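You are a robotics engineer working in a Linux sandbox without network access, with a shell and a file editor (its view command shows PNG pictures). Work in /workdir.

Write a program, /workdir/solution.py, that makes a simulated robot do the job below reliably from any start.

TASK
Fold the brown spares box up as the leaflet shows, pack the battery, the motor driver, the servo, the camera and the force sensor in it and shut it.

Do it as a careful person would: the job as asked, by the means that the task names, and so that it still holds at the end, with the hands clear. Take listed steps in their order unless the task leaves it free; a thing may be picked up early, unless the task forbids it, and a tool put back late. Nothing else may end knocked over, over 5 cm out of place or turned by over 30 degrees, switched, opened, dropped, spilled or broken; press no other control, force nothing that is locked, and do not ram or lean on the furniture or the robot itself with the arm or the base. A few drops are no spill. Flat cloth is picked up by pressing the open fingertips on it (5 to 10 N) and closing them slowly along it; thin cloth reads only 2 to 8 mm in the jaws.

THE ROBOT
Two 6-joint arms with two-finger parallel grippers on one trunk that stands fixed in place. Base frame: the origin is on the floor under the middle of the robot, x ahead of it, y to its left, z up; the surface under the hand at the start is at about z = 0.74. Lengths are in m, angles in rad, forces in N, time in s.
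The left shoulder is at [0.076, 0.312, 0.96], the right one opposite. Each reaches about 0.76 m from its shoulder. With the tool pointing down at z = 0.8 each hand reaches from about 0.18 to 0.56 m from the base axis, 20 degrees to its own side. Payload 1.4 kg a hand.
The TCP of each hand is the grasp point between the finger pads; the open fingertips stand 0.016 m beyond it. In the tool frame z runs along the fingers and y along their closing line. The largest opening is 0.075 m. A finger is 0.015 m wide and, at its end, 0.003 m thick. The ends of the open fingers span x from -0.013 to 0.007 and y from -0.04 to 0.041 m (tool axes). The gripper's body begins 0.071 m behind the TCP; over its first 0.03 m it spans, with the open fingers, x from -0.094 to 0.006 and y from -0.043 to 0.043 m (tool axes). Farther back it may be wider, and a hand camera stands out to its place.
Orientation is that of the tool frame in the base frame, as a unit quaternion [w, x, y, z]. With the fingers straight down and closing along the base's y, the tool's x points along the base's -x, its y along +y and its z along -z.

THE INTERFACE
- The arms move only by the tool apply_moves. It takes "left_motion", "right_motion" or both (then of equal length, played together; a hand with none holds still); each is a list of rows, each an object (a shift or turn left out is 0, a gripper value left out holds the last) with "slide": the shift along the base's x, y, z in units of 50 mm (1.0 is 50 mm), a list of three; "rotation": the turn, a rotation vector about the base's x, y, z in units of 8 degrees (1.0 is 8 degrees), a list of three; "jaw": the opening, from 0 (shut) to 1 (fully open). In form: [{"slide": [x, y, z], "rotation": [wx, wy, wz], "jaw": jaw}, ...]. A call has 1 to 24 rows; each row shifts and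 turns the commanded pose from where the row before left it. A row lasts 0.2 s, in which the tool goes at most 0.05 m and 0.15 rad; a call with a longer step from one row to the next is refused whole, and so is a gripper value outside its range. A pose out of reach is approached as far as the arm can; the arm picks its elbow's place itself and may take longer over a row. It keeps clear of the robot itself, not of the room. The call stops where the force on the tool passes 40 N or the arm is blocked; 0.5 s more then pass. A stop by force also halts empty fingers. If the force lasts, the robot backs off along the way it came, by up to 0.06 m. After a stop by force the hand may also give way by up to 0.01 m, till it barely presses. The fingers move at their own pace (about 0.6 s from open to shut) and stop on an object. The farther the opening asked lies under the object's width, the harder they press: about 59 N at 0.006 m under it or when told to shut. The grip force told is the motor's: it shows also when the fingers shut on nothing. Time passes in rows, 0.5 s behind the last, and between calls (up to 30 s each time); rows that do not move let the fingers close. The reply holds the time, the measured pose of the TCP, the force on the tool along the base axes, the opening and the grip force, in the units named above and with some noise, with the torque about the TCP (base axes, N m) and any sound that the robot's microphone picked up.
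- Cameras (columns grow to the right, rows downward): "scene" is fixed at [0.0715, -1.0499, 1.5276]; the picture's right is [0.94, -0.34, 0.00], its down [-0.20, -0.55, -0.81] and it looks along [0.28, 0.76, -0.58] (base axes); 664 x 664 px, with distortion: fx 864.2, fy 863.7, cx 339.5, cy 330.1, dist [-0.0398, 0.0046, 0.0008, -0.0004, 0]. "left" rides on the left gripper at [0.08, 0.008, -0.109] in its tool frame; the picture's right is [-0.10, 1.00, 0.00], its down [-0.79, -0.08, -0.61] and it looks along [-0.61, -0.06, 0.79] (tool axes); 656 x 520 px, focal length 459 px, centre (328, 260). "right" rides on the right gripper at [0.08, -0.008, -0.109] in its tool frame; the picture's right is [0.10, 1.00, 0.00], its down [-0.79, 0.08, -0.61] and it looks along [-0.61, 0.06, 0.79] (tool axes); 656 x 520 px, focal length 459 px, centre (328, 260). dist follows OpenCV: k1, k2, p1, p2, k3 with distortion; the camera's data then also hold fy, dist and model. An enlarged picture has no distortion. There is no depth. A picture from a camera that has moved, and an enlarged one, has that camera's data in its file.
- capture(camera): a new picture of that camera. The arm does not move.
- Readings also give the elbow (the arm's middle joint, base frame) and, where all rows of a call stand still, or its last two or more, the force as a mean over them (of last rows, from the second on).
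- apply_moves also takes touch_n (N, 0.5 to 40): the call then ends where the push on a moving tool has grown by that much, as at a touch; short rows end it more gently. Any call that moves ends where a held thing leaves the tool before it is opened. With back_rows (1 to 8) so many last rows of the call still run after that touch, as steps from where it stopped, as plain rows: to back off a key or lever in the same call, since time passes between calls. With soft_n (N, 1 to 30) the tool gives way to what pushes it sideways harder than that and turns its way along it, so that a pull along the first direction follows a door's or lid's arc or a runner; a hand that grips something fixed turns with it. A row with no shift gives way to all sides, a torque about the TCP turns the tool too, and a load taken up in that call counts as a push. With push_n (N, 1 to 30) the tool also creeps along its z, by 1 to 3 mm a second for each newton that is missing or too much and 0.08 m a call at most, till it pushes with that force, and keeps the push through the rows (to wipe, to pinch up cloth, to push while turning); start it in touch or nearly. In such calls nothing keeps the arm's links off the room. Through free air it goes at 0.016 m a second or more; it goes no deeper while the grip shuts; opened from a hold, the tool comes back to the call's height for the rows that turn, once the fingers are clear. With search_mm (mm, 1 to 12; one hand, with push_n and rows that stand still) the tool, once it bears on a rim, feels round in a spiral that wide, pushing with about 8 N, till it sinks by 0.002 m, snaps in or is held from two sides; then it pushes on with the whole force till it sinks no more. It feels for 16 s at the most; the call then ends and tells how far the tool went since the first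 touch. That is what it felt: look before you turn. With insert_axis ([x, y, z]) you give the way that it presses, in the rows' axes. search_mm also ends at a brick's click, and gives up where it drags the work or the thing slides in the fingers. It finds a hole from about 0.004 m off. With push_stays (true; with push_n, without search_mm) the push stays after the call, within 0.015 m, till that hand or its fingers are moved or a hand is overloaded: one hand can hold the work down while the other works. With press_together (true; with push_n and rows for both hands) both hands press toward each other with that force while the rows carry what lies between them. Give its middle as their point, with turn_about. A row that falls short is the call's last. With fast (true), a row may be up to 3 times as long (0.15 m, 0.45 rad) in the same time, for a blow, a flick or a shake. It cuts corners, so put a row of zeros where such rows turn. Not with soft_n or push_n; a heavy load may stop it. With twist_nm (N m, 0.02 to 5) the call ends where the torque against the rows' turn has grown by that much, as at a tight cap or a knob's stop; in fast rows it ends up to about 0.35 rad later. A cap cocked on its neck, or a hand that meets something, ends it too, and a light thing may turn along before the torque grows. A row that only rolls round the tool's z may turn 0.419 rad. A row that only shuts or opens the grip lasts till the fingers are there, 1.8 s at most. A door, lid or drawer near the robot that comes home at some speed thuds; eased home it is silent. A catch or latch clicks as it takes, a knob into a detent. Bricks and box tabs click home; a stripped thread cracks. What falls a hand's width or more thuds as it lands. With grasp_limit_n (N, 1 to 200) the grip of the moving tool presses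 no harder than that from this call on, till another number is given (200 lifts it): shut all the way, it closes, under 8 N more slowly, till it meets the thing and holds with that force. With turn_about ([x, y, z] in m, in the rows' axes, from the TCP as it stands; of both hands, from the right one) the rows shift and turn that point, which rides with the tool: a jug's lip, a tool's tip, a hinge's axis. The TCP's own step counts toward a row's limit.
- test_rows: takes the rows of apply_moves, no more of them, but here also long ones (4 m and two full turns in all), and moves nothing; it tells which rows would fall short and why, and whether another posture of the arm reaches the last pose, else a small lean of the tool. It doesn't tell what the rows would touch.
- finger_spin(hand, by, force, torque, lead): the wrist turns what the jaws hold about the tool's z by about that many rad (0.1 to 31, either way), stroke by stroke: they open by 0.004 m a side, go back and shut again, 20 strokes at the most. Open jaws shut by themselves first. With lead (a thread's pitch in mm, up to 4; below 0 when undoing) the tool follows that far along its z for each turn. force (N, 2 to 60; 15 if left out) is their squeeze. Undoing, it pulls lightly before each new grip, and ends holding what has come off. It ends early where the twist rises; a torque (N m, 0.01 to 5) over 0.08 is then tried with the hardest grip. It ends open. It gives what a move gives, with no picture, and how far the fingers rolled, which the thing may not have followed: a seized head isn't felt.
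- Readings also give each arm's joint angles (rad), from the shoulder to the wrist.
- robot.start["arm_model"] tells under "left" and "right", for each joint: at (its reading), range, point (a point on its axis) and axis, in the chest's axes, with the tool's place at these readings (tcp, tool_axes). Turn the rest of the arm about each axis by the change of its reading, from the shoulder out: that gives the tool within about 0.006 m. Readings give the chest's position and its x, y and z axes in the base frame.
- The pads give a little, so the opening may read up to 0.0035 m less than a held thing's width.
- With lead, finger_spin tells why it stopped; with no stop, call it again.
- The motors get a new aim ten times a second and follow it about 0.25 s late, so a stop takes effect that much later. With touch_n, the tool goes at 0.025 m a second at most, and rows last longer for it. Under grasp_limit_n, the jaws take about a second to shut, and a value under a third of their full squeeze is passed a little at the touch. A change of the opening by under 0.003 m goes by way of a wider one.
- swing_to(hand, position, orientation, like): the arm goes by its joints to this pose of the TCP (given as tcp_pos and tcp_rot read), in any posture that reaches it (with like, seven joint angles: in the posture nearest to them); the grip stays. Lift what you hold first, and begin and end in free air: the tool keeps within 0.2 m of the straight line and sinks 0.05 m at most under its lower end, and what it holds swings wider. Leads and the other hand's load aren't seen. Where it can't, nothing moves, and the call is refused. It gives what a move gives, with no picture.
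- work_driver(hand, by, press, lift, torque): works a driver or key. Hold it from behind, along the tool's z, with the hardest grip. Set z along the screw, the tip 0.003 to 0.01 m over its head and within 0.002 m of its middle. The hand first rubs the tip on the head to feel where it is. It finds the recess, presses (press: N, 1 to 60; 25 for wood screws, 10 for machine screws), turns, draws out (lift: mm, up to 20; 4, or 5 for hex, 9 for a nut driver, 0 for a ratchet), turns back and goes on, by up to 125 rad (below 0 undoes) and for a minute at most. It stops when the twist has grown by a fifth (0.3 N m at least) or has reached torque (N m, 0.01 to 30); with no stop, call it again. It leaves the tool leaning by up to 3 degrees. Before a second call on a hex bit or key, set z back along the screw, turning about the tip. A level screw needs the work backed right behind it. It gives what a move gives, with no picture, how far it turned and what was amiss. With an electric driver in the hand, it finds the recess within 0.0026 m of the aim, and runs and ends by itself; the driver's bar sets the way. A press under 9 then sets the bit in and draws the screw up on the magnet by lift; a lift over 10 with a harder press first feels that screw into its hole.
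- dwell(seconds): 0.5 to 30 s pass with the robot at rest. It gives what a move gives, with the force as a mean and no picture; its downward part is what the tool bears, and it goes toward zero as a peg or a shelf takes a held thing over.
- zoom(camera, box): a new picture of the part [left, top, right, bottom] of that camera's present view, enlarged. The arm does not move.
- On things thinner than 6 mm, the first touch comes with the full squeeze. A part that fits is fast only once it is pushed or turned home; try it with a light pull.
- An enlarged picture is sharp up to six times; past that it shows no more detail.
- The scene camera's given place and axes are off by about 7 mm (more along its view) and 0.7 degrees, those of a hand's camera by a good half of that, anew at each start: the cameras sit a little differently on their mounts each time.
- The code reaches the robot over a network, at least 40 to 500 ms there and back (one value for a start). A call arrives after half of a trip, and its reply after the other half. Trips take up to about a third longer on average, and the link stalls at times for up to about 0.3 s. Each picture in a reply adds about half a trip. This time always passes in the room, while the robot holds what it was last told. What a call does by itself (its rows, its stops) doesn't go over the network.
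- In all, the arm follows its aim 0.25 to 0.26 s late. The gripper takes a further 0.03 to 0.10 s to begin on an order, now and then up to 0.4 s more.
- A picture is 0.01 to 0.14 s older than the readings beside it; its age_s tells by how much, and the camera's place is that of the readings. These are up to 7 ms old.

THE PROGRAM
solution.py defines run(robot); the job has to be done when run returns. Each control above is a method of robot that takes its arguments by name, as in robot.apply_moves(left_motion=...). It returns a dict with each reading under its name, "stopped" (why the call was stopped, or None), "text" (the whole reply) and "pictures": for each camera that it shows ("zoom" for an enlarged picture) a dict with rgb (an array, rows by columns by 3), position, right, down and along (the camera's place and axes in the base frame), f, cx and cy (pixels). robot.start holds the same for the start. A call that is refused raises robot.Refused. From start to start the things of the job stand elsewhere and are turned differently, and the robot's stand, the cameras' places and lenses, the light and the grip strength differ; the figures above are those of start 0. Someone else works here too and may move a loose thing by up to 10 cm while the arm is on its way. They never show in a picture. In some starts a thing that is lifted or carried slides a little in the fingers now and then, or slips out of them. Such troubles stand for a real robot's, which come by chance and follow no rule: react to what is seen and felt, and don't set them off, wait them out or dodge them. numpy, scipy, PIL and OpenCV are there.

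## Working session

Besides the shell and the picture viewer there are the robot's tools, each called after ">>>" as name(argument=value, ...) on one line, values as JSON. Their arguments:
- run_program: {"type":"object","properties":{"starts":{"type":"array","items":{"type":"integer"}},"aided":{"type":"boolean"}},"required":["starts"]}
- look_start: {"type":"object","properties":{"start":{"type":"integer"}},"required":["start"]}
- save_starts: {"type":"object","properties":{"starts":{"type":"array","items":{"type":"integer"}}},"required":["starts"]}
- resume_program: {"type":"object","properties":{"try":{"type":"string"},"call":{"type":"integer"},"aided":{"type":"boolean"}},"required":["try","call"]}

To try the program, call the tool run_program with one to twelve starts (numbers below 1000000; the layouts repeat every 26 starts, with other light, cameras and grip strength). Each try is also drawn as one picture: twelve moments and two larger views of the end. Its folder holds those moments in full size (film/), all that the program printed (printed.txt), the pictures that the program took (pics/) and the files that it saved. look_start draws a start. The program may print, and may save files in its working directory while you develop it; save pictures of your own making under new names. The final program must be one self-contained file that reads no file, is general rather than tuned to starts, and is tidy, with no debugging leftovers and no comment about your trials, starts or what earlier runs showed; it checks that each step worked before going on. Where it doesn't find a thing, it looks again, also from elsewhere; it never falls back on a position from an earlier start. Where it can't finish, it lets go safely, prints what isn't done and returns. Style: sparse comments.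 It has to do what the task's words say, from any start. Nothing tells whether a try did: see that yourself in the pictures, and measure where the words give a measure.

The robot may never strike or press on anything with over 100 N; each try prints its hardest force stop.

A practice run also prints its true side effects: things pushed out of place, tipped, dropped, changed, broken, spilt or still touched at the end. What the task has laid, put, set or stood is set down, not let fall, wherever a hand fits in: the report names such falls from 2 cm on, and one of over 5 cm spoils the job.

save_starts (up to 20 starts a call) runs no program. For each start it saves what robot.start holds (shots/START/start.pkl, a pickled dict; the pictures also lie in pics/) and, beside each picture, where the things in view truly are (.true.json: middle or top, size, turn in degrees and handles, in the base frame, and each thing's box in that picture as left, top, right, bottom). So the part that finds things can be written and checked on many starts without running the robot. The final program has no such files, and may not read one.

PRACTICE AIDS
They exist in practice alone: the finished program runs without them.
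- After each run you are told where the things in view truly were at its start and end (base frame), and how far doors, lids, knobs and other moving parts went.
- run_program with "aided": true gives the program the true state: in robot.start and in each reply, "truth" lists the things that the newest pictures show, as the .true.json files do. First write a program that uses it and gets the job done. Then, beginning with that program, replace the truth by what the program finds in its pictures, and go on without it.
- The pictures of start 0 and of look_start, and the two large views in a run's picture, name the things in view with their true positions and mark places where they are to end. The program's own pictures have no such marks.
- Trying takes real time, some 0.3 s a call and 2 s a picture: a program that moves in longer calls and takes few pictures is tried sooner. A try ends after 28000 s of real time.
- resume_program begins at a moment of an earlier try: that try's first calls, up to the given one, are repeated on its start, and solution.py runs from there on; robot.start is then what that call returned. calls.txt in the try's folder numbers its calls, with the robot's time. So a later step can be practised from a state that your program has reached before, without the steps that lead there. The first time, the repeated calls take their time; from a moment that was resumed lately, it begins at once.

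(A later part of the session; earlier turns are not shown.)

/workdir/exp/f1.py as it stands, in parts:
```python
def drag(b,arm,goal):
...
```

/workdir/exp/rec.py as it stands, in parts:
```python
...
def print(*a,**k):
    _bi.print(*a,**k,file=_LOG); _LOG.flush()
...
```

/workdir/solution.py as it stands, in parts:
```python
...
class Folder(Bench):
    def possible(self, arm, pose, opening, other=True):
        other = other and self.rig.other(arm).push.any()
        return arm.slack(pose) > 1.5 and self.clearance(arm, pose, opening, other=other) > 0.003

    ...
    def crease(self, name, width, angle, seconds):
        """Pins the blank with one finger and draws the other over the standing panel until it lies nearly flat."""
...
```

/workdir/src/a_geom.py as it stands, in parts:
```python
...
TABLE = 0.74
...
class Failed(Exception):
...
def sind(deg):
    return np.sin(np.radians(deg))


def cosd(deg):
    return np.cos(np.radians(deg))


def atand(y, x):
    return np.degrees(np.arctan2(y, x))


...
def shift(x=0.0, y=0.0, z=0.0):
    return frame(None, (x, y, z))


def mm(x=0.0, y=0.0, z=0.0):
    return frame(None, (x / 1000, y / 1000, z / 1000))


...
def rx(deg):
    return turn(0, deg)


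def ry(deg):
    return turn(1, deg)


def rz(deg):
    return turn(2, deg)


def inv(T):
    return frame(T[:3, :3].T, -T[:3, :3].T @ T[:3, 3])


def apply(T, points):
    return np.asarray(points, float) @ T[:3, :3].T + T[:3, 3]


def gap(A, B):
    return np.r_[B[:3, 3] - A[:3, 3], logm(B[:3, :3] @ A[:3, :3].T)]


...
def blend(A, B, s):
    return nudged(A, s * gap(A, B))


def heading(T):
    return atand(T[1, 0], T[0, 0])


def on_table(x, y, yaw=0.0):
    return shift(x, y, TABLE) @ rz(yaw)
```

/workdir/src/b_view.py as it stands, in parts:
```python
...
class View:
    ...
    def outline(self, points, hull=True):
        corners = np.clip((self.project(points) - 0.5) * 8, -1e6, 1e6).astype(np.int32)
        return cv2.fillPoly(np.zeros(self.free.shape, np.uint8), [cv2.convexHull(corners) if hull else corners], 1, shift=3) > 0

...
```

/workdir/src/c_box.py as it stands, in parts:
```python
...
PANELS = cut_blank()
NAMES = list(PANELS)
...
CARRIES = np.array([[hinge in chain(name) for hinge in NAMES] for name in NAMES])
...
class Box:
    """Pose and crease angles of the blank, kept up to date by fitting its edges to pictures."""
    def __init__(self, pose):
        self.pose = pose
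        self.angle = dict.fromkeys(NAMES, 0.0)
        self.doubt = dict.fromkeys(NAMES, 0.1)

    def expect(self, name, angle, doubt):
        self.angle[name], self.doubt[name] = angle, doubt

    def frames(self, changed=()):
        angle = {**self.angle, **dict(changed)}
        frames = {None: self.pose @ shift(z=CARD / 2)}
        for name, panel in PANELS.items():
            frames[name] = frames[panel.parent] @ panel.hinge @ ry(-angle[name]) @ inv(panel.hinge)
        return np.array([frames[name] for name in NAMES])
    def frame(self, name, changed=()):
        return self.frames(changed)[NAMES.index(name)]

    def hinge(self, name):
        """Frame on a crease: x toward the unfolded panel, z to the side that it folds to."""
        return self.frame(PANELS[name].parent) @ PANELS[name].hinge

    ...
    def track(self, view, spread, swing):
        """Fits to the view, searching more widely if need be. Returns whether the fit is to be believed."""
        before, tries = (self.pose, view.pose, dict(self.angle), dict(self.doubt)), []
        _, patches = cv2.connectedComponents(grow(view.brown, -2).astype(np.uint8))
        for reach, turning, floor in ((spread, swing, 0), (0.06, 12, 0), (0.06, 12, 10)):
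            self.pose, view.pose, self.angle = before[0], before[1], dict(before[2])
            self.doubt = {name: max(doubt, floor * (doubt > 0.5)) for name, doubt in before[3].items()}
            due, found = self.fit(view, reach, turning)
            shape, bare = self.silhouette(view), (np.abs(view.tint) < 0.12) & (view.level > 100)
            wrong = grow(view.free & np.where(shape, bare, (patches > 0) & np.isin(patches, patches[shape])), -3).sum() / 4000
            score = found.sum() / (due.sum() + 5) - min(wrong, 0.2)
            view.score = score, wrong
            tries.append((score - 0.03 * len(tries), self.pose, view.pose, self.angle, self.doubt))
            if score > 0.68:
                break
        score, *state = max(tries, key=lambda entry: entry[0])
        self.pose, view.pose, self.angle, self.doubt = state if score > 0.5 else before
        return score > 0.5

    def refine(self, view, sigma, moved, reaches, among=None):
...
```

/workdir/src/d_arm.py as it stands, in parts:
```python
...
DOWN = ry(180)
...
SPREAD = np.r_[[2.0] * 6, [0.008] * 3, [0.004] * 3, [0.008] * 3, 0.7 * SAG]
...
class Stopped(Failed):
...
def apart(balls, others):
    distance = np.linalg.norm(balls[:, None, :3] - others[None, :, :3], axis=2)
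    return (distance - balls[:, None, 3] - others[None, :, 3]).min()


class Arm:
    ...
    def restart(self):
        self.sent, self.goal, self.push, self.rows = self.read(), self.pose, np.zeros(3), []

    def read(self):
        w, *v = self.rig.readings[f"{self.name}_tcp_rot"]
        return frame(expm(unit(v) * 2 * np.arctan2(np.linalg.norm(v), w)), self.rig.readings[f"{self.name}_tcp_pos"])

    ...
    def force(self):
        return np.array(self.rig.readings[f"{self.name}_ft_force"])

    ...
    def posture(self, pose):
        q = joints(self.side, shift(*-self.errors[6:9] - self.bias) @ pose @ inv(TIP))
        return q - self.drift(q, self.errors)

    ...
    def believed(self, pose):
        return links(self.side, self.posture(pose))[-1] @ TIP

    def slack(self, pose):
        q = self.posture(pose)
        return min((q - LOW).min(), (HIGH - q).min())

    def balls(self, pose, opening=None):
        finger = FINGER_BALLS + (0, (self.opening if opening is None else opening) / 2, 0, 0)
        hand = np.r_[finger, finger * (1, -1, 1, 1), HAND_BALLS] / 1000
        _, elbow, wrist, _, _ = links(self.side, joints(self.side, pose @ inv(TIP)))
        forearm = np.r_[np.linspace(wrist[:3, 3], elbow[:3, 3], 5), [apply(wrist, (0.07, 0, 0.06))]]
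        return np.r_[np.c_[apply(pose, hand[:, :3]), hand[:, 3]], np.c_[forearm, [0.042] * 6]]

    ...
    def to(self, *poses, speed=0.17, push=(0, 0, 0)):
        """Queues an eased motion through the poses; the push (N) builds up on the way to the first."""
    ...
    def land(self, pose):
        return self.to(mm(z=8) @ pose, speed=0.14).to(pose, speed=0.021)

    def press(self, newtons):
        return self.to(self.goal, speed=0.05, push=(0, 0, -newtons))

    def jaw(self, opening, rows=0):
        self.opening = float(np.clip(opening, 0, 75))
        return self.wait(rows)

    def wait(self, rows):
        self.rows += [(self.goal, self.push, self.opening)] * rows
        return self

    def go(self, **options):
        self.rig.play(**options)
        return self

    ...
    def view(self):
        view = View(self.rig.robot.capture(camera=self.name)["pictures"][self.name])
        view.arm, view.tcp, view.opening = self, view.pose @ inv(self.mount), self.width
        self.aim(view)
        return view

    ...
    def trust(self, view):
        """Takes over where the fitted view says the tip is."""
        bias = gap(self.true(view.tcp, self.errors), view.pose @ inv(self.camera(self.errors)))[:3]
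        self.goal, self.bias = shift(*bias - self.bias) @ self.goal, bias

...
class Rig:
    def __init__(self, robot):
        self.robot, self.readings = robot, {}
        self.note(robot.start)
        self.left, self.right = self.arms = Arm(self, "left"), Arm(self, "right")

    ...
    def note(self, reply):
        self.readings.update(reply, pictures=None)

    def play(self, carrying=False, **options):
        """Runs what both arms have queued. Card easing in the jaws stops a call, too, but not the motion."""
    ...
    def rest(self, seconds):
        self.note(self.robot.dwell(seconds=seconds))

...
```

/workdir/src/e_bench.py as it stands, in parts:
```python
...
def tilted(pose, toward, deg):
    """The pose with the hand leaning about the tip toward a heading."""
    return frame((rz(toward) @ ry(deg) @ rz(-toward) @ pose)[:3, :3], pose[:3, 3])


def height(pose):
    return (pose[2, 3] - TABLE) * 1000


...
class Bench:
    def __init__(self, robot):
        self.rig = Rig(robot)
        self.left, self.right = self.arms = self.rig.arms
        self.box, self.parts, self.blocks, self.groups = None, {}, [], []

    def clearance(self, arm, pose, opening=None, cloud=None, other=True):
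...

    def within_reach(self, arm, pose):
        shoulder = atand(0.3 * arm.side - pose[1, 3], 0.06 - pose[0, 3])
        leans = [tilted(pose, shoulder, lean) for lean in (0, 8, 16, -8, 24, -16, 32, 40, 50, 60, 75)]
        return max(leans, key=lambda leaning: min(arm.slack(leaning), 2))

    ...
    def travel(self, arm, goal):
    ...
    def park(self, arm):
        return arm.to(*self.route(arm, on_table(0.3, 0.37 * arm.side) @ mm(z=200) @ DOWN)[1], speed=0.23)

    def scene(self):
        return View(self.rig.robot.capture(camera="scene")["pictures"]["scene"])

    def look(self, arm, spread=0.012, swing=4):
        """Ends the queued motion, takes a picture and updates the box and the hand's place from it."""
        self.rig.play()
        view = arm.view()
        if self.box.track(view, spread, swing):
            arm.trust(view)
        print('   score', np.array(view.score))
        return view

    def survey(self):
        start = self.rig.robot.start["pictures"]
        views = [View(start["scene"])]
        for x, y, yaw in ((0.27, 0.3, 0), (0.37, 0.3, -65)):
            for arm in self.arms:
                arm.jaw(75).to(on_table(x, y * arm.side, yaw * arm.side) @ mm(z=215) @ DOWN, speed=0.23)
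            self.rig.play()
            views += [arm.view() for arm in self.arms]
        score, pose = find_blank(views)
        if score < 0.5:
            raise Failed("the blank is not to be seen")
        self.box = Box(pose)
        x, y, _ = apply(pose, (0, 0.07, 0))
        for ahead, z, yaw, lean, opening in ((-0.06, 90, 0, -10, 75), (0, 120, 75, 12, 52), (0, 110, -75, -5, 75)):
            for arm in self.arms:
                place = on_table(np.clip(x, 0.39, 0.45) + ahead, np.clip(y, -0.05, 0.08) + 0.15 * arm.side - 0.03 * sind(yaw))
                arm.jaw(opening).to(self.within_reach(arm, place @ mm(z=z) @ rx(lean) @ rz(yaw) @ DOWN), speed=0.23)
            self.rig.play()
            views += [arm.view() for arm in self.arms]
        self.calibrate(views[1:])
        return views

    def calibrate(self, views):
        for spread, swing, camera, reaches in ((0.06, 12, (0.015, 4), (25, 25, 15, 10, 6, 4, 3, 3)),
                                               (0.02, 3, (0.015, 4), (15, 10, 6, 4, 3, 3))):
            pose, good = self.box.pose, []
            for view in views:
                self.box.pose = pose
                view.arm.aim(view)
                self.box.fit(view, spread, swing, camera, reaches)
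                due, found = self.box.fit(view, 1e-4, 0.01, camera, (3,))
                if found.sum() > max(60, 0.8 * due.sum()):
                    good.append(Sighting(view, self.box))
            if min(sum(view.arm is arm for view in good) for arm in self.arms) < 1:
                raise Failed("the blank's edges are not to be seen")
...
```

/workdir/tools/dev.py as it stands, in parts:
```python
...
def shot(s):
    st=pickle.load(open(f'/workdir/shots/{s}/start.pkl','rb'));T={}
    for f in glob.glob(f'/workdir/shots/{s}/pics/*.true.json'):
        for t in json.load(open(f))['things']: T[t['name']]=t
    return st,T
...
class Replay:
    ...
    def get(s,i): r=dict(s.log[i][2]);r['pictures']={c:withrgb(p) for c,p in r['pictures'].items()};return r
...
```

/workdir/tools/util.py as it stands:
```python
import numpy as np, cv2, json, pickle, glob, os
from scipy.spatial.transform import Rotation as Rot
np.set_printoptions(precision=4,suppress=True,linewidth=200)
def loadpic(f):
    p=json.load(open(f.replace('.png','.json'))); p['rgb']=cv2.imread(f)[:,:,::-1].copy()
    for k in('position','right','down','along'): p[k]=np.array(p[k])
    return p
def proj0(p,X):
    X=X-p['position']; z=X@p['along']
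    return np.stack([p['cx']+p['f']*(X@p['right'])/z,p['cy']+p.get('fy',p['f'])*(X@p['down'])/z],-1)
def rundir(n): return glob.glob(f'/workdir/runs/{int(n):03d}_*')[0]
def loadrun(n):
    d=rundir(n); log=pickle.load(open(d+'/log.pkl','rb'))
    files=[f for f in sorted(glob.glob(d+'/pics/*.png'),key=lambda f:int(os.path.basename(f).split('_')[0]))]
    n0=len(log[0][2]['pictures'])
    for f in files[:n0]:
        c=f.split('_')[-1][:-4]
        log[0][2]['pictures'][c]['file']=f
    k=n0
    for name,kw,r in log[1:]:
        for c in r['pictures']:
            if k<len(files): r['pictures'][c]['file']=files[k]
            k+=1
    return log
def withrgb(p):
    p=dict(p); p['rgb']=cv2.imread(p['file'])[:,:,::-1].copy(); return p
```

View /workdir/v/a.png

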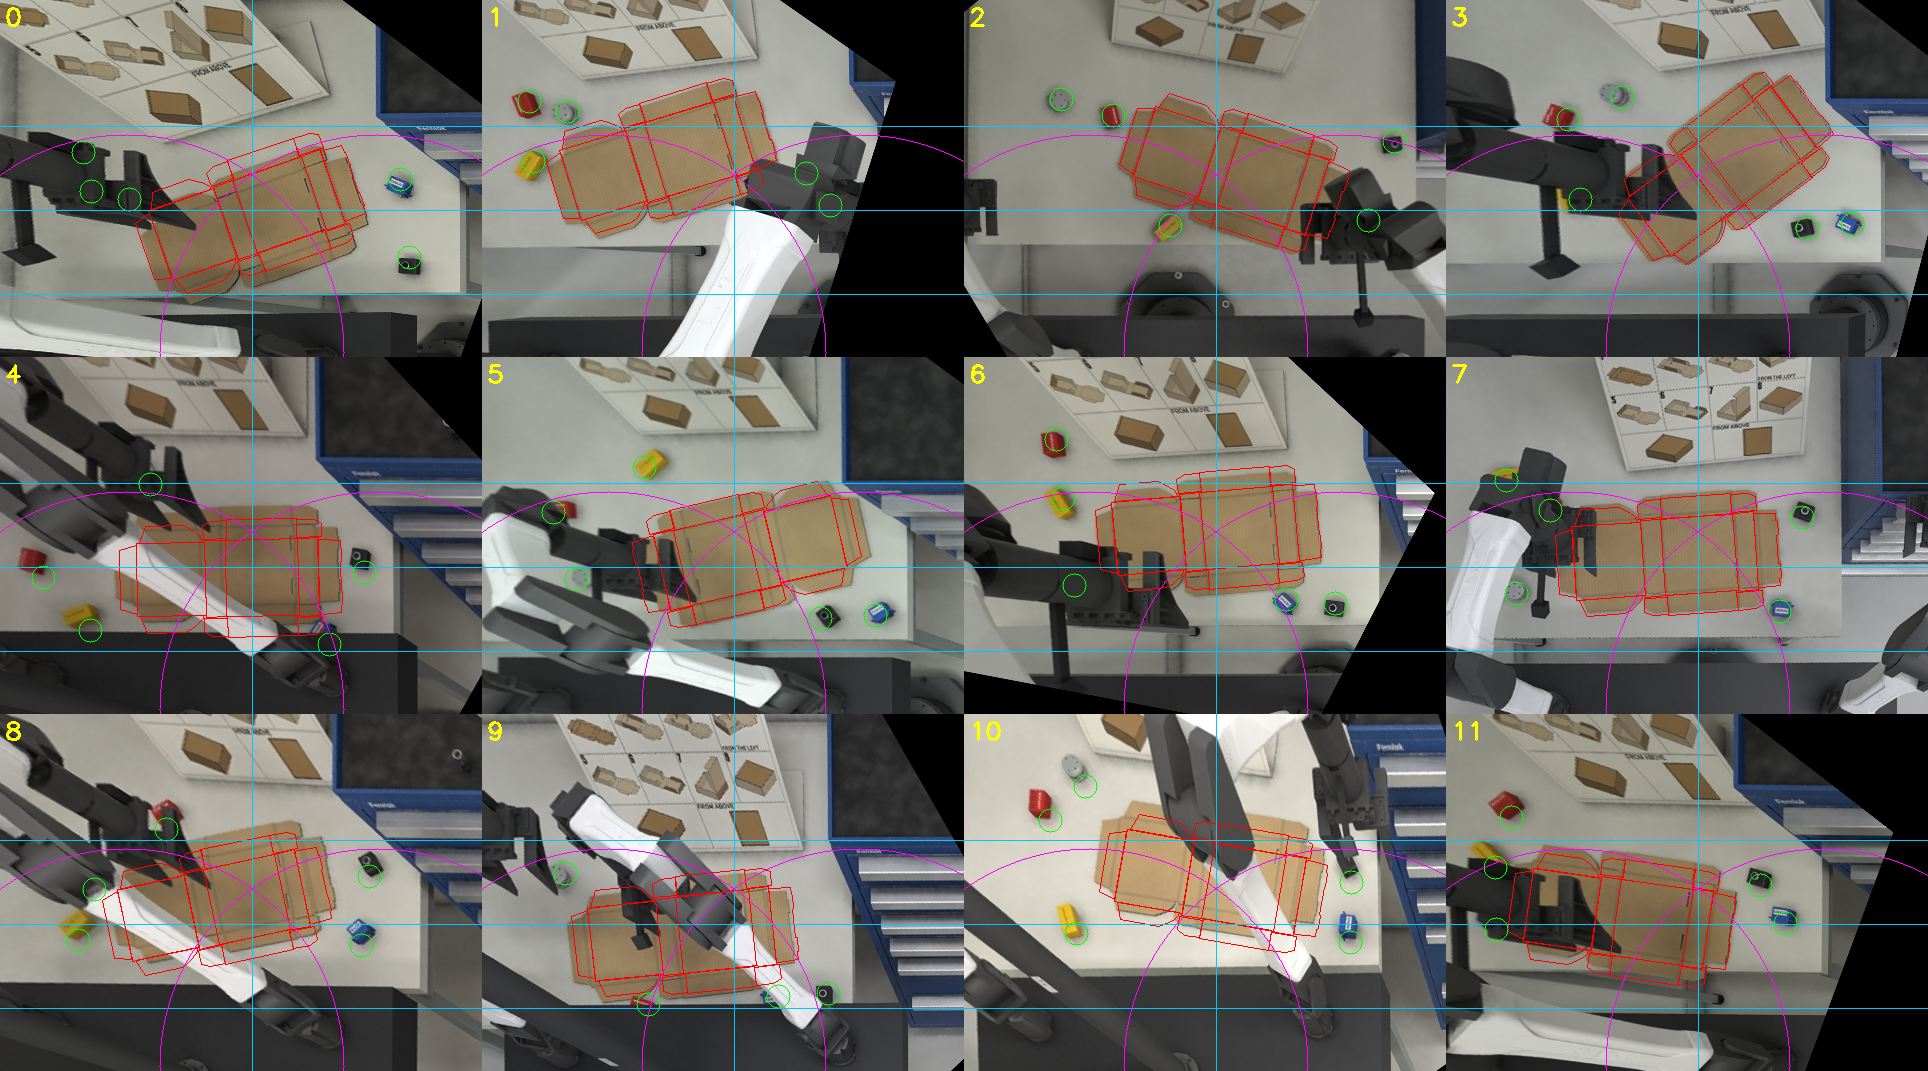

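```bash
cd /workdir && cp src/g_fold.py exp/old_g_fold.txt && python3 - <<'E'
s=open('src/c_box.py').read()
s=s.replace("""        self.doubt = dict.fromkeys(NAMES, 0.1)

    def expect(self, name, angle, doubt):
        self.angle[name], self.doubt[name] = angle, doubt
""","""        self.doubt = dict.fromkeys(NAMES, 0.1)
        self.unseen = set()

    def expect(self, name, angle, doubt):
        self.angle[name], self.doubt[name] = angle, doubt
        self.unseen.add(name)

    def middle(self, name):
        return apply(self.frame(name), np.r_[PANELS[name].outline.mean(0) / 1000, 0])
""")
s=s.replace("""            tries.append((score - 0.03 * len(tries), self.pose, view.pose, self.angle, self.doubt))
            if score > 0.68:
                break
        score, *state = max(tries, key=lambda entry: entry[0])
        self.pose, view.pose, self.angle, self.doubt = state if score > 0.5 else before
        return score > 0.5
""","""            seen = found @ CARRIES >= np.maximum(5, 0.45 * due @ CARRIES)
            tries.append((score - 0.03 * len(tries), seen, self.pose, view.pose, self.angle, self.doubt))
            if score > 0.68:
                break
        score, seen, *state = max(tries, key=lambda entry: entry[0])
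        self.pose, view.pose, self.angle, self.doubt = state if score > 0.5 else before
        for name, shown in zip(NAMES, seen & (score > 0.5)):
            if shown:
                self.unseen.discard(name)
            else:
                self.angle[name], self.doubt[name] = before[2][name], before[3][name]
        return score > 0.5
""")
s=s.replace("((spread, swing, 0), (0.06, 12, 0), (0.06, 12, 10))","((spread, swing, 0), (max(spread, 0.05), max(swing, 12), 0), (0.03, 8, 10))")
open('src/c_box.py','w').write(s)

s=open('src/d_arm.py').read()
s=s.replace("self.robot, self.readings = robot, {}\n","self.robot, self.readings, self.clicks = robot, {}, 0\n")
s=s.replace("""        self.readings.update(reply, pictures=None)
""","""        self.readings.update(reply, pictures=None)
        self.clicks += "click" in reply.get("text", "")
""")
open('src/d_arm.py','w').write(s)

s=open('src/e_bench.py').read()
s=s.replace("""    def within_reach(self""","""    def possible(self, arm, pose, opening, other=True, cloud=None):
        other = other and self.rig.other(arm).push.any()
        return arm.slack(pose) > 1.5 and self.clearance(arm, pose, opening, cloud, other) > 0.003

    def within_reach(self""")
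s=s.replace("""        view = arm.view()
        if self.box.track(view, spread, swing):
            arm.trust(view)
        print('   score', np.array(view.score))
        return view
""","""        view = arm.view()
        self.lost = not self.box.track(view, spread, swing)
        if not self.lost:
            arm.trust(view)
        return view

    def confirm(self, arm):
        \"\"\"Looks just before a touch and gives the step up if the box is not where it was planned for.\"\"\"
        before = self.box.pose
        self.look(arm)
        moved = gap(before, self.box.pose)
        if self.lost or np.linalg.norm(moved[:3]) > 0.018 or abs(moved[5]) > 0.1:
            self.lost = True
            raise Stopped("the box has moved")

    def vantage(self, arm, point, above, tried=()):
        \"\"\"Cost and pose of the handiest new place from which the hand's camera shows the point.\"\"\"
        shoulder, now = atand(0.3 * arm.side - point[1], 0.06 - point[0]), arm.posture(arm.goal)
        poses = [(lean, tilted(shift(*point), shoulder, lean) @ rz(yaw) @ mm(-0.9 * above, 0, above) @ DOWN)
                 for yaw in range(0, 360, 20) for lean in (0, 12, 24, 36)]
        costs = [lean + np.abs(arm.posture(pose) - now).max() / 3 + sum(80 * max(0, pose[:3, 0] @ old[:3, 0]) for old in tried)
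                 for lean, pose in poses]
        cloud = self.box.cloud()
        for i in np.argsort(costs):
            if height(poses[i][1]) > 45 and self.possible(arm, poses[i][1], 75, cloud=cloud + (0, 0, 0.012)):
                return costs[i], poses[i][1]
        return np.inf, None

    def face(self, point, above, tried, arms=None):
        \"\"\"Brings a free hand's camera to bear on the point, from another side than those tried.\"\"\"
        offers = [(*self.vantage(arm, point, above, tried), arm) for arm in arms or self.arms]
        _, pose, arm = min(offers, key=lambda offer: offer[0] + 100 * offer[2].push.any())
        if pose is None:
            raise Failed("no camera can be brought there")
        tried.append(pose)
        self.let_go(arm)
        return self.travel(arm, pose).jaw(75, 1)

    def let_go(self, arm):
        if arm.push.any():
            arm.to(mm(z=40) @ arm.goal).go()

    def measured(self, name="base"):
        \"\"\"The angle of a crease, after as many looks as it takes to see it.\"\"\"
        box, tried = self.box, []
        while self.lost or name in box.unseen:
            if len(tried) == 6:
                raise Failed(f"the box's {name} is not to be seen")
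            if len(tried) >= 2 and name in box.unseen:
                box.doubt[name] = 30
            if self.lost:
                self.look(self.face(box.middle("base"), 130, tried), *((0.11, 30) if len(tried) > 1 else (0.03, 8)))
            else:
                self.look(self.face(box.middle(name), 75, tried))
        return box.angle[name]

    def back_off(self):
        for arm in self.arms:
            if height(arm.goal) < 75:
                arm.jaw(arm.width + 12, 1).to(self.within_reach(arm, mm(z=80 - height(arm.goal)) @ arm.goal), speed=0.1)
        self.rig.play(grasp_limit_n=200)

    def insist(self, complaint, done, step, tries=5):
        for attempt in range(tries):
            if done():
                return
            try:
                step(attempt)
            except Stopped:
                self.back_off()
        if not done():
            raise Failed(complaint)
""")
s=s.replace("self.box, self.parts, self.blocks, self.groups = None, {}, [], []","self.box, self.lost, self.parts, self.blocks, self.groups = None, False, {}, [], []")
open('src/e_bench.py','w').write(s)
E
cat > src/g_fold.py <<'E'
# Folding.

FRONT = ("front wall", "wall top", "inner wall")


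class Stance:
    """A hand with its jaws across a crease. Places are in mm in the crease's frame; a positive lean is inward."""

    def __init__(self, box, arm, name, along, flip, sway):
        self.box, self.arm, self.name, self.along = box, arm, name, -along * np.sign(flip)
        self.grip = rx(sway) @ rz(flip) @ DOWN
        self.cost = 0.25 * abs(sway) + 0.06 * abs(along)
        self.renew()

    def renew(self):
        self.hinge = self.box.hinge(self.name)

    def at(self, x, z, lean, beside=0.0):
        return self.hinge @ mm(x, self.along, z) @ ry(-lean) @ mm(beside) @ self.grip


class Folder(Bench):
    def nearer(self, end):
        """The hand on the side of the lid (1) or of the front wall (-1)."""
        return self.left if end * self.box.pose[1, 1] > 0 else self.right

    def stances(self, name, arms, sways):
        places = (16,) if name == "wall top" else (0, -25, 25) if "wing" in name else (0, -25, 25, -50, 50)
        stances = [Stance(self.box, arm, name, *rest) for arm in arms for rest in itertools.product(places, (90, -90), sways)]
        return sorted(stances, key=lambda stance: stance.cost)

    def bear(self, arm, newtons):
        """Presses down until the reading shows about that force."""
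        arm.press(0.6 * newtons).go()
        for _ in range(3):
            lack = newtons - arm.force[2]
            if -7 < lack < 4:
                break
            arm.press(np.clip(0.7 * lack - arm.push[2], 0.3 * newtons, 1.3 * newtons)).go()

    def standing(self):
        cloud = self.box.cloud()
        return np.r_[cloud[cloud[:, 2] > TABLE + 0.008], [(0, 0, 0)]]

    def hold_for(self, worker, ways, spots):
        """Pins the blank with the other hand at one of the spots and returns which way then suits the worker."""
        holder, standing, swept, holds = self.rig.other(worker), self.standing(), [], []
        for number, (cost, opening, way) in enumerate(ways):
            if len(swept) < 12 and all(self.possible(worker, pose, opening, other=False) for pose in way):
                swept.append((cost, np.concatenate([worker.balls(worker.believed(pose), opening) for pose in way]), number))
        for (cost, x, y), yaw, lean in itertools.product(spots, range(0, 360, 30), (0, -15, 15, -30, 30)):
            place = mm(x, y, 3) @ rz(yaw) @ ry(lean) @ DOWN
            pose = self.box.pose @ place
            if all(self.possible(holder, mm(z=z) @ pose, 85, False, standing) for z in (0, 40)):
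                holds.append((cost + 0.2 * abs(lean), holder.balls(holder.believed(pose), 75), place))
        if holder.push.any():
            holds.append((-25, holder.balls(holder.believed(holder.goal), 75), None))
        if not swept or not holds:
            raise Failed("the hands cannot both reach the blank")
        (_, one, number), (_, two, place) = min(itertools.product(swept, holds), key=lambda pair: (
            pair[0][0] + pair[1][0] + 2000 * max(0, 0.038 - apart(pair[0][1], pair[1][1]))))
        print('hold', len(swept), len(holds), f'{apart(one, two):.3f}', ways[number][0], place is None)
        if place is not None:
            self.let_go(worker)
            self.let_go(holder)
            self.confirm(self.travel(holder.jaw(75), mm(z=40) @ self.box.pose @ place))
            self.bear(holder.land(self.box.pose @ place), 22)
        return number

    def pry(self, name, width):
        """Lifts a flat panel's edge: one finger holds the blank down, the other bites the edge, the hand rolls."""
        for arm in self.arms:
            self.let_go(arm)
        best = (-np.inf, None, None)
        for stance in self.stances(name, self.arms, (0, -8, 8, -16, 16)):
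            poses = {lean: stance.at(width - 70, 1.5 + 30 * (lean < 0), lean, 36) for lean in range(-2, 39, 4)}
            leans = list(itertools.takewhile(lambda lean: self.possible(stance.arm, poses[lean], 75), poses))
            if leans:
                ease = min(15, *(stance.arm.slack(poses[lean]) for lean in leans)) / 5
                best = max(best, (leans[-1] - stance.cost + ease, stance, leans[-1]), key=lambda entry: entry[0])
            if best[0] > 40 - stance.cost:
                break
        _, stance, lean = best
        if stance is None:
            raise Failed(f"the {name} is out of reach")
        arm = stance.arm
        print('pry', name, arm.name, stance.along, stance.cost, lean)
        self.confirm(self.travel(arm.jaw(75), stance.at(width - 32, 28, -4)))
        stance.renew()
        self.bear(arm.land(stance.at(width - 32, 0.5, -3.5)), 25)
        arm.jaw(width + 4).step(stance.at(width - 32, 0, -2)).wait(2).go(grasp_limit_n=15)
        heel, behind = width - 32 - arm.width / 2, arm.width - width
        for roll in np.linspace(0, lean, 7)[1:]:
            span = np.sqrt(width ** 2 - (behind * sind(roll)) ** 2) + behind * cosd(roll)
            arm.step(stance.at(heel, 1 - roll / 9, roll, span / 2)).jaw(width - 10)
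        self.box.expect(name, 15, 6)
        arm.wait(2).go()
        self.look(arm.jaw(75, 1).to(stance.at(width - 32, 35, 0)).go(grasp_limit_n=200))

    @staticmethod
    def scoop(stance, x, z, depth):
        """Brings the outer fingertip under a raised edge and shuts the jaws over it."""
        arm = stance.arm.land(stance.at(x + 5 - depth * sind(8), z - depth, -8, -22))
        return arm.to(stance.at(x - depth * sind(8), z - depth, -8, -8), speed=0.12).jaw(0, 1)

    def fold_over(self, name, angle, newtons, seconds):
        """Raises a pried panel and presses it far past upright, so that it springs back to about a right angle."""
        box, width, start = self.box, PANELS[name].width, self.box.angle[name]
        on_lid = PANELS[name].parent == "lid"
        arm = self.nearer(1 if on_lid else -1)
        x, z = width * cosd(start), width * sind(start)
        depth = min(z, 11)
        radius = width - depth

        def arc(stance, a, r=radius):
            return stance.at(r * cosd(a) + 1.5 * sind(a), r * sind(a) - 1.5 * cosd(a), -5, -15)

        def hover(stance):
            return stance.at(x + (5 if start < 50 else 12), z + 12, -8, -22)

        stances = self.stances(name, [arm], (0, -10, 10, -20, 20, -30, 30))
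        ways = [(stance.cost, 45, [hover(stance), arc(stance, 90, width + 12), arc(stance, angle)]) for stance in stances]
        stance = stances[self.hold_for(arm, ways, [(abs(x) / 10, x, 10 if on_lid else 165) for x in (-30, 0, 30)])]
        stance.renew()
        self.travel(arm.jaw(45), hover(stance))
        if start < 50:
            rising = [stance.at((width - depth / sind(a) / 2) * cosd(a), width * sind(a) - depth, -2) for a in (45, 60, 75, 90)]
            self.scoop(stance, x, z, depth).to(*rising, speed=0.06).jaw(30)
        else:
            arm.to(stance.at(x + 10, z - depth, -8, -22), speed=0.12).jaw(30)
        box.expect(name, 0.57 * angle, 8)
        for ear in (panel.name for panel in PANELS.values() if panel.parent == name):
            box.expect(ear, -15, 10)
        arm.to(*(arc(stance, a) for a in (105, 120, min(angle, 135))), speed=0.06)
        arm.to(arc(stance, angle), speed=0.04, push=-0.7 * newtons * (0.2 * stance.hinge[:3, 0] + (0, 0, 1))).go()
        if newtons:
            arm.to(arm.goal, speed=0.04, push=arm.push * np.clip(2 - arm.force[2] / newtons, 0.6, 1.6)).go()
        self.rig.rest(seconds)
        self.look(arm.to(arc(stance, 120), arc(stance, 90), arc(stance, 70, width + 20)).jaw(75).to(
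            self.within_reach(arm, stance.at(0, width + 35, 0))))

    def fold_ear(self, name, stop):
        """Takes the ear loosely between the fingers and turns it in with the wrist."""
        box, end, start = self.box, 1 if "back" in name else -1, self.box.angle[name]
        arm = self.nearer(end)

        def way(ahead, short, flip, sway):
            poses = []
            for angle, lead in [(start, ahead), *((angle, 0) for angle in np.linspace(start + 30, stop - short, 6))]:
                now, aimed = (box.frame(name, {name: a}) @ PANELS[name].hinge for a in (angle, angle + lead))
                over = rx(-90 if now[2, 1] > 0 else 90) @ mm(28 if flip == 0 else 36, 0, 4) @ ry(sway) @ rz(flip) @ DOWN
                poses.append(frame((aimed @ over)[:3, :3], (now @ over)[:3, 3]))
            return [mm(z=30) @ poses[0], *poses]

        styles = sorted((0.3 * ahead + 0.5 * short + 0.3 * abs(sway), ahead, short, flip, sway)
                        for ahead, short, flip, sway in itertools.product((0, 25), (0, 20), (0, 180), (0, -12, 12)))
        spots = [(0.05 * y, x, -end * y) for x in (-35, 0, 35) for y in (30, 115, 160)]
        style = styles[self.hold_for(arm, [(style[0], 15, way(*style[1:])) for style in styles], spots)]
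        hover, low, *turning = way(*style[1:])
        self.travel(arm.jaw(34), hover)
        box.expect(name, 68, 8)
        arm.to(low, speed=0.12).jaw(5, 1).to(*turning).wait(6).go()
        arm.to(*turning[-2:2:-1]).jaw(20).to(self.within_reach(arm, mm(z=45) @ turning[3]))

    def front_spot(self, angles, radius, outward=1.5):
        T = inv(self.box.hinge("front wall")) @ self.box.frame("inner wall", zip(FRONT, angles))
        return apply(T, np.array([0, -141.4 - radius, -outward]) / 1000)[::2] * 1000

    def front_stance(self):
        arm = self.nearer(-1)
        stances = self.stances("front wall", [arm], (0, -10, 10))
        ways = [(stance.cost, 50, [stance.at(80, 60, -20), stance.at(20, 90, -10), stance.at(-20, 55, 0), stance.at(0, 20, 12)])
                for stance in stances]
        stance = stances[self.hold_for(arm, ways, [(abs(x) / 5 + y / 4, x, y) for x in (-30, 0, 30) for y in (40, 60, 115)])]
        stance.renew()
        return stance

    def raise_front(self):
        stance = self.front_stance()
        x, z = self.front_spot([self.box.angle[name] for name in FRONT], 46, 0)
        depth = min(z, 14)
        way = [stance.at(*self.front_spot(angles, 46 - depth, 0), -8)
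               for angles in ((0, 28, 20), (0, 42, 28), (15, 36, 28), (35, 26, 18), (50, 18, 12), (25, 24, 14))]
        self.travel(stance.arm.jaw(45), stance.at(x + 5, z + 12, -8, -22))
        for name, angle in zip(FRONT, (10, 22, 10)):
            self.box.expect(name, angle, 6)
        self.look(self.scoop(stance, x, z, depth).to(*way, speed=0.06).jaw(50, 1).to(stance.at(75, 100, -20)))

    def roll_front(self):
        """Sweeps the front wall up and the inner wall over the ears, and squeezes them until the tabs click home."""
        box, stance, clicks = self.box, self.front_stance(), self.rig.clicks
        arm, now = stance.arm, np.array([box.angle[name] for name in FRONT])
        x, z = self.front_spot(now, 39, 12)
        self.travel(arm.jaw(45), stance.at(x + 12, z + 28, -20, 25)).to(stance.at(x + 8 * (now.sum() < 90), z, -20, 25))
        way = ((now, -20), ((30, 26, 16), -20), ((50, 34, 18), -20), ((68, 42, 22), -15), ((78, 48, 26), -8), ((84, 58, 36), 0))
        arm.to(*(stance.at(*self.front_spot(np.maximum(angles, now), 38), lean, 24) for angles, lean in way), speed=0.06)
        for name, angle in zip(FRONT, (52, 35, 50)):
            box.expect(name, angle, 10)
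        arm.go()
        for _ in range(20):
            z = (inv(stance.hinge) @ arm.pose)[2, 3] * 1000
            dip = np.degrees(np.arcsin(np.clip((51 - z) / 36, -1, 1)))
            if dip > 35:
                break
            opening = 9 + 35 * cosd(dip + 14)
            arm.jaw(opening).to(stance.at(5 - opening / 2, z - 11, 0), speed=0.03).go()
        else:
            raise Stopped("the inner wall sticks on the ears")
        arm.jaw(20).to(stance.at(-15, 18, 2, 10), speed=0.03).go()
        arm.jaw(0).to(stance.at(-8.5, 12, 4, 6), speed=0.03).wait(3).go(grasp_limit_n=15)
        for lean in (10, 17, 24):
            if self.rig.clicks == clicks:
                arm.to(stance.at(-8, 10, lean, (5 + 20 * sind(lean)) / cosd(lean)), push=(0, 0, -8)).go(grasp_limit_n=200)
        if self.rig.clicks > clicks:
            for name in (*FRONT, "left front ear", "right front ear", "left side", "right side"):
                box.expect(name, 90, 2)
        self.look(arm.jaw(40).to(stance.at(-3.5, 24, 0)).to(stance.at(0, 95, 0)).jaw(75, 1).go(grasp_limit_n=200))

    def lift_edge(self, name, width):
        self.insist(f"the {name} would not lift", lambda: width * sind(min(self.measured(name), 90)) > 10.5,
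                    lambda attempt: self.pry(name, width), tries=8)

    def stand_up(self, name, least, angle, newtons):
        def step(attempt):
            self.lift_edge(name, PANELS[name].width)
            self.fold_over(name, angle + 4 * attempt, newtons and newtons + 2 * attempt, 2 + attempt)

        self.insist(f"the {name} would not stay up", lambda: self.measured(name) > least, step)

    def fold_tray(self):
        sides = ("right side", "left side")
        for name in sides:
            self.lift_edge(name, PANELS[name].width)
        for name in sides:
            self.stand_up(name, 85, 150, 19)
        for name in ("left front ear", "right front ear", "right back ear", "left back ear"):
            self.insist(f"the {name} would not stay in", lambda: self.box.angle[name] > 55 and self.measured(name) > 55,
                        lambda attempt: self.fold_ear(name, 145))

        def roll(attempt):
            def step(attempt):
                self.lift_edge("wall top", 53)
                self.raise_front()

            self.insist("the front wall would not rise", lambda: sum(map(self.measured, FRONT)) > 28, step)
            self.roll_front()

        self.insist("the inner wall's tabs would not go home", lambda: sum(map(self.measured, FRONT)) > 255, roll, tries=2)

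    def fold_lid(self):
        for name in ("right wing", "flap", "left wing"):
            self.lift_edge(name, PANELS[name].width)
        for name in ("left wing", "right wing"):
            self.stand_up(name, 86, 155, 0)
        self.stand_up("flap", 70, 140, 0)


E
cat > tools/dry.py <<'E'
# kinematic dry run
from dev import *
import time
class Fake:
    Refused=KeyError
    def __init__(s,n=7):
        s.start=shot(n)[0]; s.s={k:v for k,v in s.start.items() if k!='pictures'}; s.s['text']='t:'; s.s['stopped']=None; s.t=0
        for h in('left','right'): s.s[h+'_ft_force']=[0,0,22]
    def apply_moves(s,**k):
        for h in('left','right'):
            for r in k.get(h+'_motion',[]):
                w=list(s.s[h+'_tcp_rot']);q=(Rot.from_rotvec(np.radians(8)*np.array(r['rotation']))*Rot.from_quat(w[1:]+w[:1])).as_quat()
                s.s[h+'_tcp_rot']=[q[3],*q[:3]];s.s[h+'_tcp_pos']=np.array(s.s[h+'_tcp_pos'])+0.05*np.array(r['slide']);s.s[h+'_grip_width']=r['jaw']*.075
        s.t+=.8+.2*max(len(k.get(h+'_motion',[])) for h in('left','right'))
        return dict(s.s)
    def dwell(s,seconds): s.t+=seconds;return dict(s.s)
def fakelook(s,arm,*a):
    s.rig.play();s.box.unseen.clear();s.lost=False
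Bench.look=fakelook
_take=Arm.take;WORST=[]
def take(s,n):
    m=min(s.slack(p) for p,_,_ in s.rows[:n])
    if m<-1: WORST.append(round(m));print('   LIMIT',s.name,round(m),[f.name for f in __import__('traceback').extract_stack()[-6:-2]])
    return _take(s,n)
Arm.take=take
def make(cls,x,y,yaw,seed=0):
    b=cls(Fake());b.box=Box(on_table(x,y,yaw));rng=np.random.default_rng(seed)
    for a in b.arms:
        a.errors=rng.normal(size=len(SPREAD))*SPREAD*0.6*(seed>0);a.restart();b.park(a).go()
    return b
if __name__=='__main__':
    b=make(Folder,*map(float,sys.argv[1:4]));t=time.time()
    _r=Folder.roll_front
    def r(s):
        _r(s)
        for n in FRONT+('left front ear','right front ear'): s.box.angle[n]=90
    Folder.roll_front=r
    b.fold_tray();b.fold_lid();print('sim',b.rig.robot.t,'cpu',time.time()-t)
E
./py tools/dry.py 0.37 0 0; ./py tools/dry.py 0.41 -0.02 0 2>&1 | tail -22
```

```text
pry right side left 50 3.0 38
pry left side left 0 2.0 38
hold 10 118 0.072 5.5 False
hold 12 117 0.042 1.5 True
hold 4 261 0.080 7.5 True
hold 8 261 0.082 0.0 True
hold 8 194 0.048 0.0 False
hold 4 195 0.039 7.5 False
pry wall top right -16 0.96 38
hold 12 144 0.045 1.5 False
hold 12 145 0.045 1.5 True
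pry right wing left 0 0.0 38
pry right wing left 0 0.0 38
pry right wing left 0 0.0 38
pry right wing left 0 0.0 38
pry right wing left 0 0.0 38
pry right wing left 0 0.0 38
pry right wing left 0 0.0 38
pry right wing left 0 0.0 38
hold 6 246 0.082 0.0 True
hold 4 188 0.070 3.5999999999999996 False
hold 4 189 0.055 17.5 True
pry wall top right -16 0.96 38
hold 12 135 0.045 1.5 False
hold 12 136 0.045 1.5 True
pry right wing left 0 0.0 38
pry right wing left 0 0.0 38
pry right wing left 0 0.0 38
pry right wing left 0 0.0 38
pry right wing left 0 0.0 38
pry right wing left 0 0.0 38
pry right wing left 0 0.0 38
pry right wing left 0 0.0 38
Traceback (most recent call last):
  File "/workdir/tools/dry.py", line 38, in <module>
    b.fold_tray();b.fold_lid();print('sim',b.rig.robot.t,'cpu',time.time()-t)
                  ~~~~~~~~~~^^
  File "<string>", line 1207, in fold_lid
  File "<string>", line 1175, in lift_edge
  File "<string>", line 913, in insist
dev.Failed: the right wing would not liftTraceback (most recent call last):
  File "/workdir/tools/dry.py", line 38, in <module>
    b.fold_tray();b.fold_lid();print('sim',b.rig.robot.t,'cpu',time.time()-t)
                  ~~~~~~~~~~^^
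  File "<string>", line 1207, in fold_lid
  File "<string>", line 1175, in lift_edge
  File "<string>", line 913, in insist
dev.Failed: the right wing would not lift
```

```bash
cd /workdir && python3 - <<'E'
s=open('src/g_fold.py').read()
s=s.replace("self.box.expect(name, 15, 6)","self.box.expect(name, 16, 6)")
s=s.replace("""    def pry(self""","""    def drag(self, goal):
        \"\"\"Slides the blank toward the goal under lightly pressed fingertips.\"\"\"
        box, standing = self.box, self.standing()
        for arm in self.arms:
            self.let_go(arm)
        grips = sorted((100 * (1 - share) + abs(lean) + 0.1 * np.hypot(x, y - 60), share, x, y, yaw, lean) for share, x, y, yaw, lean
                       in itertools.product((1, 0.5), (0, -45, 45), (0, 60, 120, 200), range(0, 360, 30), (0, -15, 15, -30, 30)))
        for (_, share, x, y, yaw, lean), arm in itertools.product(grips, self.arms):
            grip, end = mm(x, y, 3) @ rz(yaw) @ ry(lean) @ DOWN, blend(box.pose, goal, share)
            poses = [mm(z=z) @ pose @ grip for pose in (box.pose, end) for z in (0, 40)]
            if all(arm.slack(pose) > 6 and self.possible(arm, pose, 75) for pose in poses):
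                if self.possible(arm, poses[0], 85, cloud=standing):
                    break
        else:
            raise Failed("the blank is out of reach")
        self.park(self.rig.other(arm)).go()
        self.confirm(self.travel(arm.jaw(75), poses[1]))
        arm.land(box.pose @ grip).press(7).go()
        held, aim = inv(box.pose) @ arm.pose, end @ grip
        self.lost = True
        for _ in range(3):
            arm.to(aim, speed=0.08, push=arm.push).go()
            now = arm.pose @ inv(held)
            box.pose = on_table(*now[:2, 3], heading(now))
            aim = blend(box.pose, end, 0.8) @ inv(box.pose) @ aim
        lifted = self.within_reach(arm, mm(z=90) @ box.pose @ grip)
        self.look(arm.to(box.pose @ grip).to(lifted), 0.03, 8)

    def pry(self""")
open('src/g_fold.py','w').write(s)
E
cat > exp/f4.py <<'E'
def run(robot):
    b=Folder(robot);b.survey()
    if b.box.pose[0,3]>0.4: b.drag(on_table(0.385,0.03,0))
    b.fold_tray();b.fold_lid()
    for a in b.arms: b.let_go(a);b.park(a).go()
    b.scene()
E
./mk f4; ./py tools/dry.py 0.41 -0.02 0 2>&1 | tail -22
```

```text
pry right side right 0 2.0 38
pry left side right 0 2.0 38
hold 8 112 0.050 5.0 False
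hold 12 113 0.043 1.5 True
hold 6 246 0.082 7.5 True
hold 6 246 0.082 0.0 True
hold 4 188 0.070 3.5999999999999996 False
hold 4 189 0.055 17.5 True
pry wall top right -16 0.96 38
hold 12 135 0.045 1.5 False
hold 12 136 0.045 1.5 True
pry right wing left 0 0.0 38
pry flap left 0 0.0 38
pry left wing left 0 0.0 38
hold 12 61 0.069 0.0 False
hold 12 62 0.040 0.0 True
hold 12 62 0.142 0.0 True
sim 291.8000000000001 cpu 9.328654050827026
```

>>> run_program(starts=[7,4], aided=true)

```text
start 7: the program ran to its end; ended at 196 s after 96 calls; force stops 0; side effects: spares back is still touched; spares lid is still touched; picture: runs/044_start7/film.png
truly, at the start (base frame, m): brown spares box middle [0.429, -0.003, 0.741], turned 4.0 degrees; battery middle [0.605, 0.455, 0.749], turned 95.0 degrees; brown spares box inside top [0.428, -0.001, 0.743], turned 4.0 degrees; motor driver middle [0.534, 0.351, 0.749], turned -92.0 degrees; servo middle [0.293, -0.195, 0.75], turned -96.0 degrees; camera middle [0.519, -0.249, 0.75], turned -110.0 degrees; force sensor middle [0.336, 0.433, 0.749], turned -4.0 degrees; brown spares box left lid wing middle [0.309, 0.209, 0.741], turned to 0.0 degrees (shut 90.0, open 0.0); brown spares box lid middle [0.415, 0.213, 0.741], turned to 0.0 degrees (shut 90.0, open 0.0); brown spares box left back ear middle [0.306, 0.099, 0.741], turned to 0.0 degrees (shut 90.0, open 0.0); brown spares box lid flap middle [0.408, 0.313, 0.741], turned to 0.0 degrees (shut 90.0, open 0.0); brown spares box back wall middle [0.421, 0.107, 0.741], turned to -0.0 degrees (shut 90.0, open 0.0); brown spares box right lid wing middle [0.52, 0.223, 0.741], turned to 0.0 degrees (shut 90.0, open 0.0); brown spares box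 left side middle [0.313, -0.011, 0.741], turned to 0.0 degrees (shut 90.0, open 0.0); brown spares box right back ear middle [0.537, 0.114, 0.741], turned to 0.0 degrees (shut 90.0, open 0.0); top tool chest drawer middle [0.611, -0.7, 0.872], slid to 0.0 (shut 0.0, open 0.375)
truly, at the end (base frame, m): brown spares box middle [0.375, 0.025, 0.741], turned 0.0 degrees; battery middle [0.605, 0.455, 0.749], turned 95.0 degrees; brown spares box inside top [0.375, 0.027, 0.743], turned 0.0 degrees; motor driver middle [0.534, 0.351, 0.749], turned -92.0 degrees; servo middle [0.293, -0.195, 0.75], turned -96.0 degrees; camera middle [0.519, -0.249, 0.75], turned -110.0 degrees; force sensor middle [0.336, 0.433, 0.749], turned -4.0 degrees; brown spares box lid middle [0.373, 0.242, 0.741], turned to 0.1 degrees (shut 90.0, open 0.0); brown spares box back wall middle [0.374, 0.136, 0.741], turned to -0.0 degrees (shut 90.0, open 0.0); brown spares box left lid wing middle [0.268, 0.244, 0.742], turned to 0.4 degrees (shut 90.0, open 0.0); brown spares box right lid wing middle [0.479, 0.246, 0.742], turned to 0.2 degrees (shut 90.0, open 0.0); brown spares box left back ear middle [0.26, 0.135, 0.75], turned to 0.3 degrees (shut 90.0, open 0.0); brown spares box right back ear middle [0.487, 0.137, 0.752], turned to 1.0 degrees (shut 90.0, open 0.0); brown spares box right side middle [0.489, 0.026, 0.751], turned to 23.9 degrees (shut 90.0, open 0.0); brown spares box lid flap middle [0.373, 0.343, 0.741], turned to 0.0 degrees (shut 90.0, open 0.0); brown spares box left side middle [0.261, 0.025, 0.75], turned to 21.3 degrees (shut 90.0, open 0.0)
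truly, parts that move: brown spares box left lid wing turns from 90 (shut) to 0 (open) degrees: 0 at the start, 0 to 0.4 on the way, 0.4 at the end; brown spares box lid turns from 90 (shut) to 0 (open) degrees: 0 at the start, -0.4 to 0.1 on the way, 0.1 at the end; brown spares box left back ear turns from 90 (shut) to 0 (open) degrees: 0 at the start, 0 to 0.3 on the way, 0.3 at the end; brown spares box lid flap turns from 90 (shut) to 0 (open) degrees: 0 at the start, 0 to 0 on the way, 0 at the end; brown spares box back wall turns from 90 (shut) to 0 (open) degrees: -0 at the start, -0 to 0.4 on the way, -0 at the end; brown spares box right lid wing turns from 90 (shut) to 0 (open) degrees: 0 at the start, 0 to 0.2 on the way, 0.2 at the end; brown spares box left side turns from 90 (shut) to 0 (open) degrees: 0 at the start, 0 to 21.3 on the way, 21.3 at the end; brown spares box right back ear turns from 90 (shut) to 0 (open) degrees: 0 at the start, 0 to 1.5 on the way, 1 at the end

start 4: the program ran to its end; ended at 244 s after 104 calls; force stops 2, the hardest at 44 N; side effects: spares back is still touched; spares lid is still touched; picture: runs/044_start4/film.png
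truly, at the start (base frame, m): brown spares box middle [0.374, -0.024, 0.741], turned 1.0 degrees; battery middle [0.25, 0.385, 0.749], turned -69.0 degrees; brown spares box inside top [0.374, -0.022, 0.743], turned 1.0 degrees; motor driver middle [0.376, 0.496, 0.749], turned 169.0 degrees; servo middle [0.215, -0.185, 0.75], turned 145.0 degrees; camera middle [0.387, -0.269, 0.75], turned -10.0 degrees; force sensor middle [0.597, 0.242, 0.749], turned -163.0 degrees; brown spares box lid flap middle [0.366, 0.294, 0.741], turned to 0.0 degrees (shut 90.0, open 0.0); brown spares box lid middle [0.368, 0.193, 0.741], turned to 0.0 degrees (shut 90.0, open 0.0); brown spares box front wall middle [0.377, -0.134, 0.741], turned to -0.0 degrees (shut 90.0, open 0.0); brown spares box left front ear middle [0.261, -0.139, 0.741], turned to -0.0 degrees (shut 90.0, open 0.0); brown spares box left side middle [0.258, -0.027, 0.741], turned to 0.0 degrees (shut 90.0, open 0.0); brown spares box wall top middle [0.377, -0.162, 0.741], turned to -0.0 degrees (shut 90.0, open 0.0); brown spares box inner wall middle [0.378, -0.189, 0.741], turned to 0.0 degrees (shut 90.0, open 0.0); brown spares box right lid wing middle [0.474, 0.198, 0.741], turned to 0.0 degrees (shut 90.0, open 0.0); brown spares box left lid wing middle [0.263, 0.193, 0.741], turned to 0.0 degrees (shut 90.0, open 0.0)
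truly, at the end (base frame, m): brown spares box middle [0.309, -0.009, 0.742], turned -20.0 degrees; battery middle [0.25, 0.385, 0.749], turned -69.0 degrees; brown spares box inside top [0.31, -0.007, 0.743], turned -20.0 degrees; motor driver middle [0.376, 0.496, 0.749], turned 169.0 degrees; camera middle [0.387, -0.269, 0.75], turned -10.0 degrees; force sensor middle [0.597, 0.242, 0.749], turned -163.0 degrees; brown spares box lid middle [0.384, 0.194, 0.741], turned to 0.1 degrees (shut 90.0, open 0.0); brown spares box back wall middle [0.348, 0.095, 0.741], turned to -0.0 degrees (shut 90.0, open 0.0); brown spares box right side middle [0.399, -0.042, 0.765], turned to 79.8 degrees (shut 90.0, open 0.0); brown spares box right back ear middle [0.438, 0.061, 0.765], turned to -1.1 degrees (shut 90.0, open 0.0); brown spares box left lid wing middle [0.286, 0.234, 0.742], turned to 0.4 degrees (shut 90.0, open 0.0); brown spares box right lid wing middle [0.484, 0.16, 0.742], turned to 0.5 degrees (shut 90.0, open 0.0); brown spares box left back ear middle [0.241, 0.134, 0.752], turned to 1.2 degrees (shut 90.0, open 0.0); brown spares box right front ear middle [0.36, -0.147, 0.765], turned to -1.3 degrees (shut 90.0, open 0.0); brown spares box lid flap middle [0.419, 0.289, 0.742], turned to 0.1 degrees (shut 90.0, open 0.0); brown spares box front wall middle [0.271, -0.112, 0.742], turned to -0.2 degrees (shut 90.0, open 0.0)
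truly, parts that move: brown spares box lid flap turns from 90 (shut) to 0 (open) degrees: 0 at the start, 0 to 0.1 on the way, 0.1 at the end; brown spares box lid turns from 90 (shut) to 0 (open) degrees: 0 at the start, -0.2 to 0.2 on the way, 0.1 at the end; brown spares box front wall turns from 90 (shut) to 0 (open) degrees: -0 at the start, -0.2 to 0.3 on the way, -0.2 at the end; brown spares box left front ear turns from 90 (shut) to 0 (open) degrees: -0 at the start, -0 to 0.3 on the way, 0.2 at the end; brown spares box left side turns from 90 (shut) to 0 (open) degrees: 0 at the start, 0 to 51 on the way, 25.2 at the end; brown spares box wall top turns from 90 (shut) to 0 (open) degrees: -0 at the start, -0 to -0 on the way, 0 at the end; brown spares box inner wall turns from 90 (shut) to 0 (open) degrees: 0 at the start, 0 to 0 on the way, -0 at the end; brown spares box right lid wing turns from 90 (shut) to 0 (open) degrees: 0 at the start, 0 to 0.5 on the way, 0.5 at the end
```

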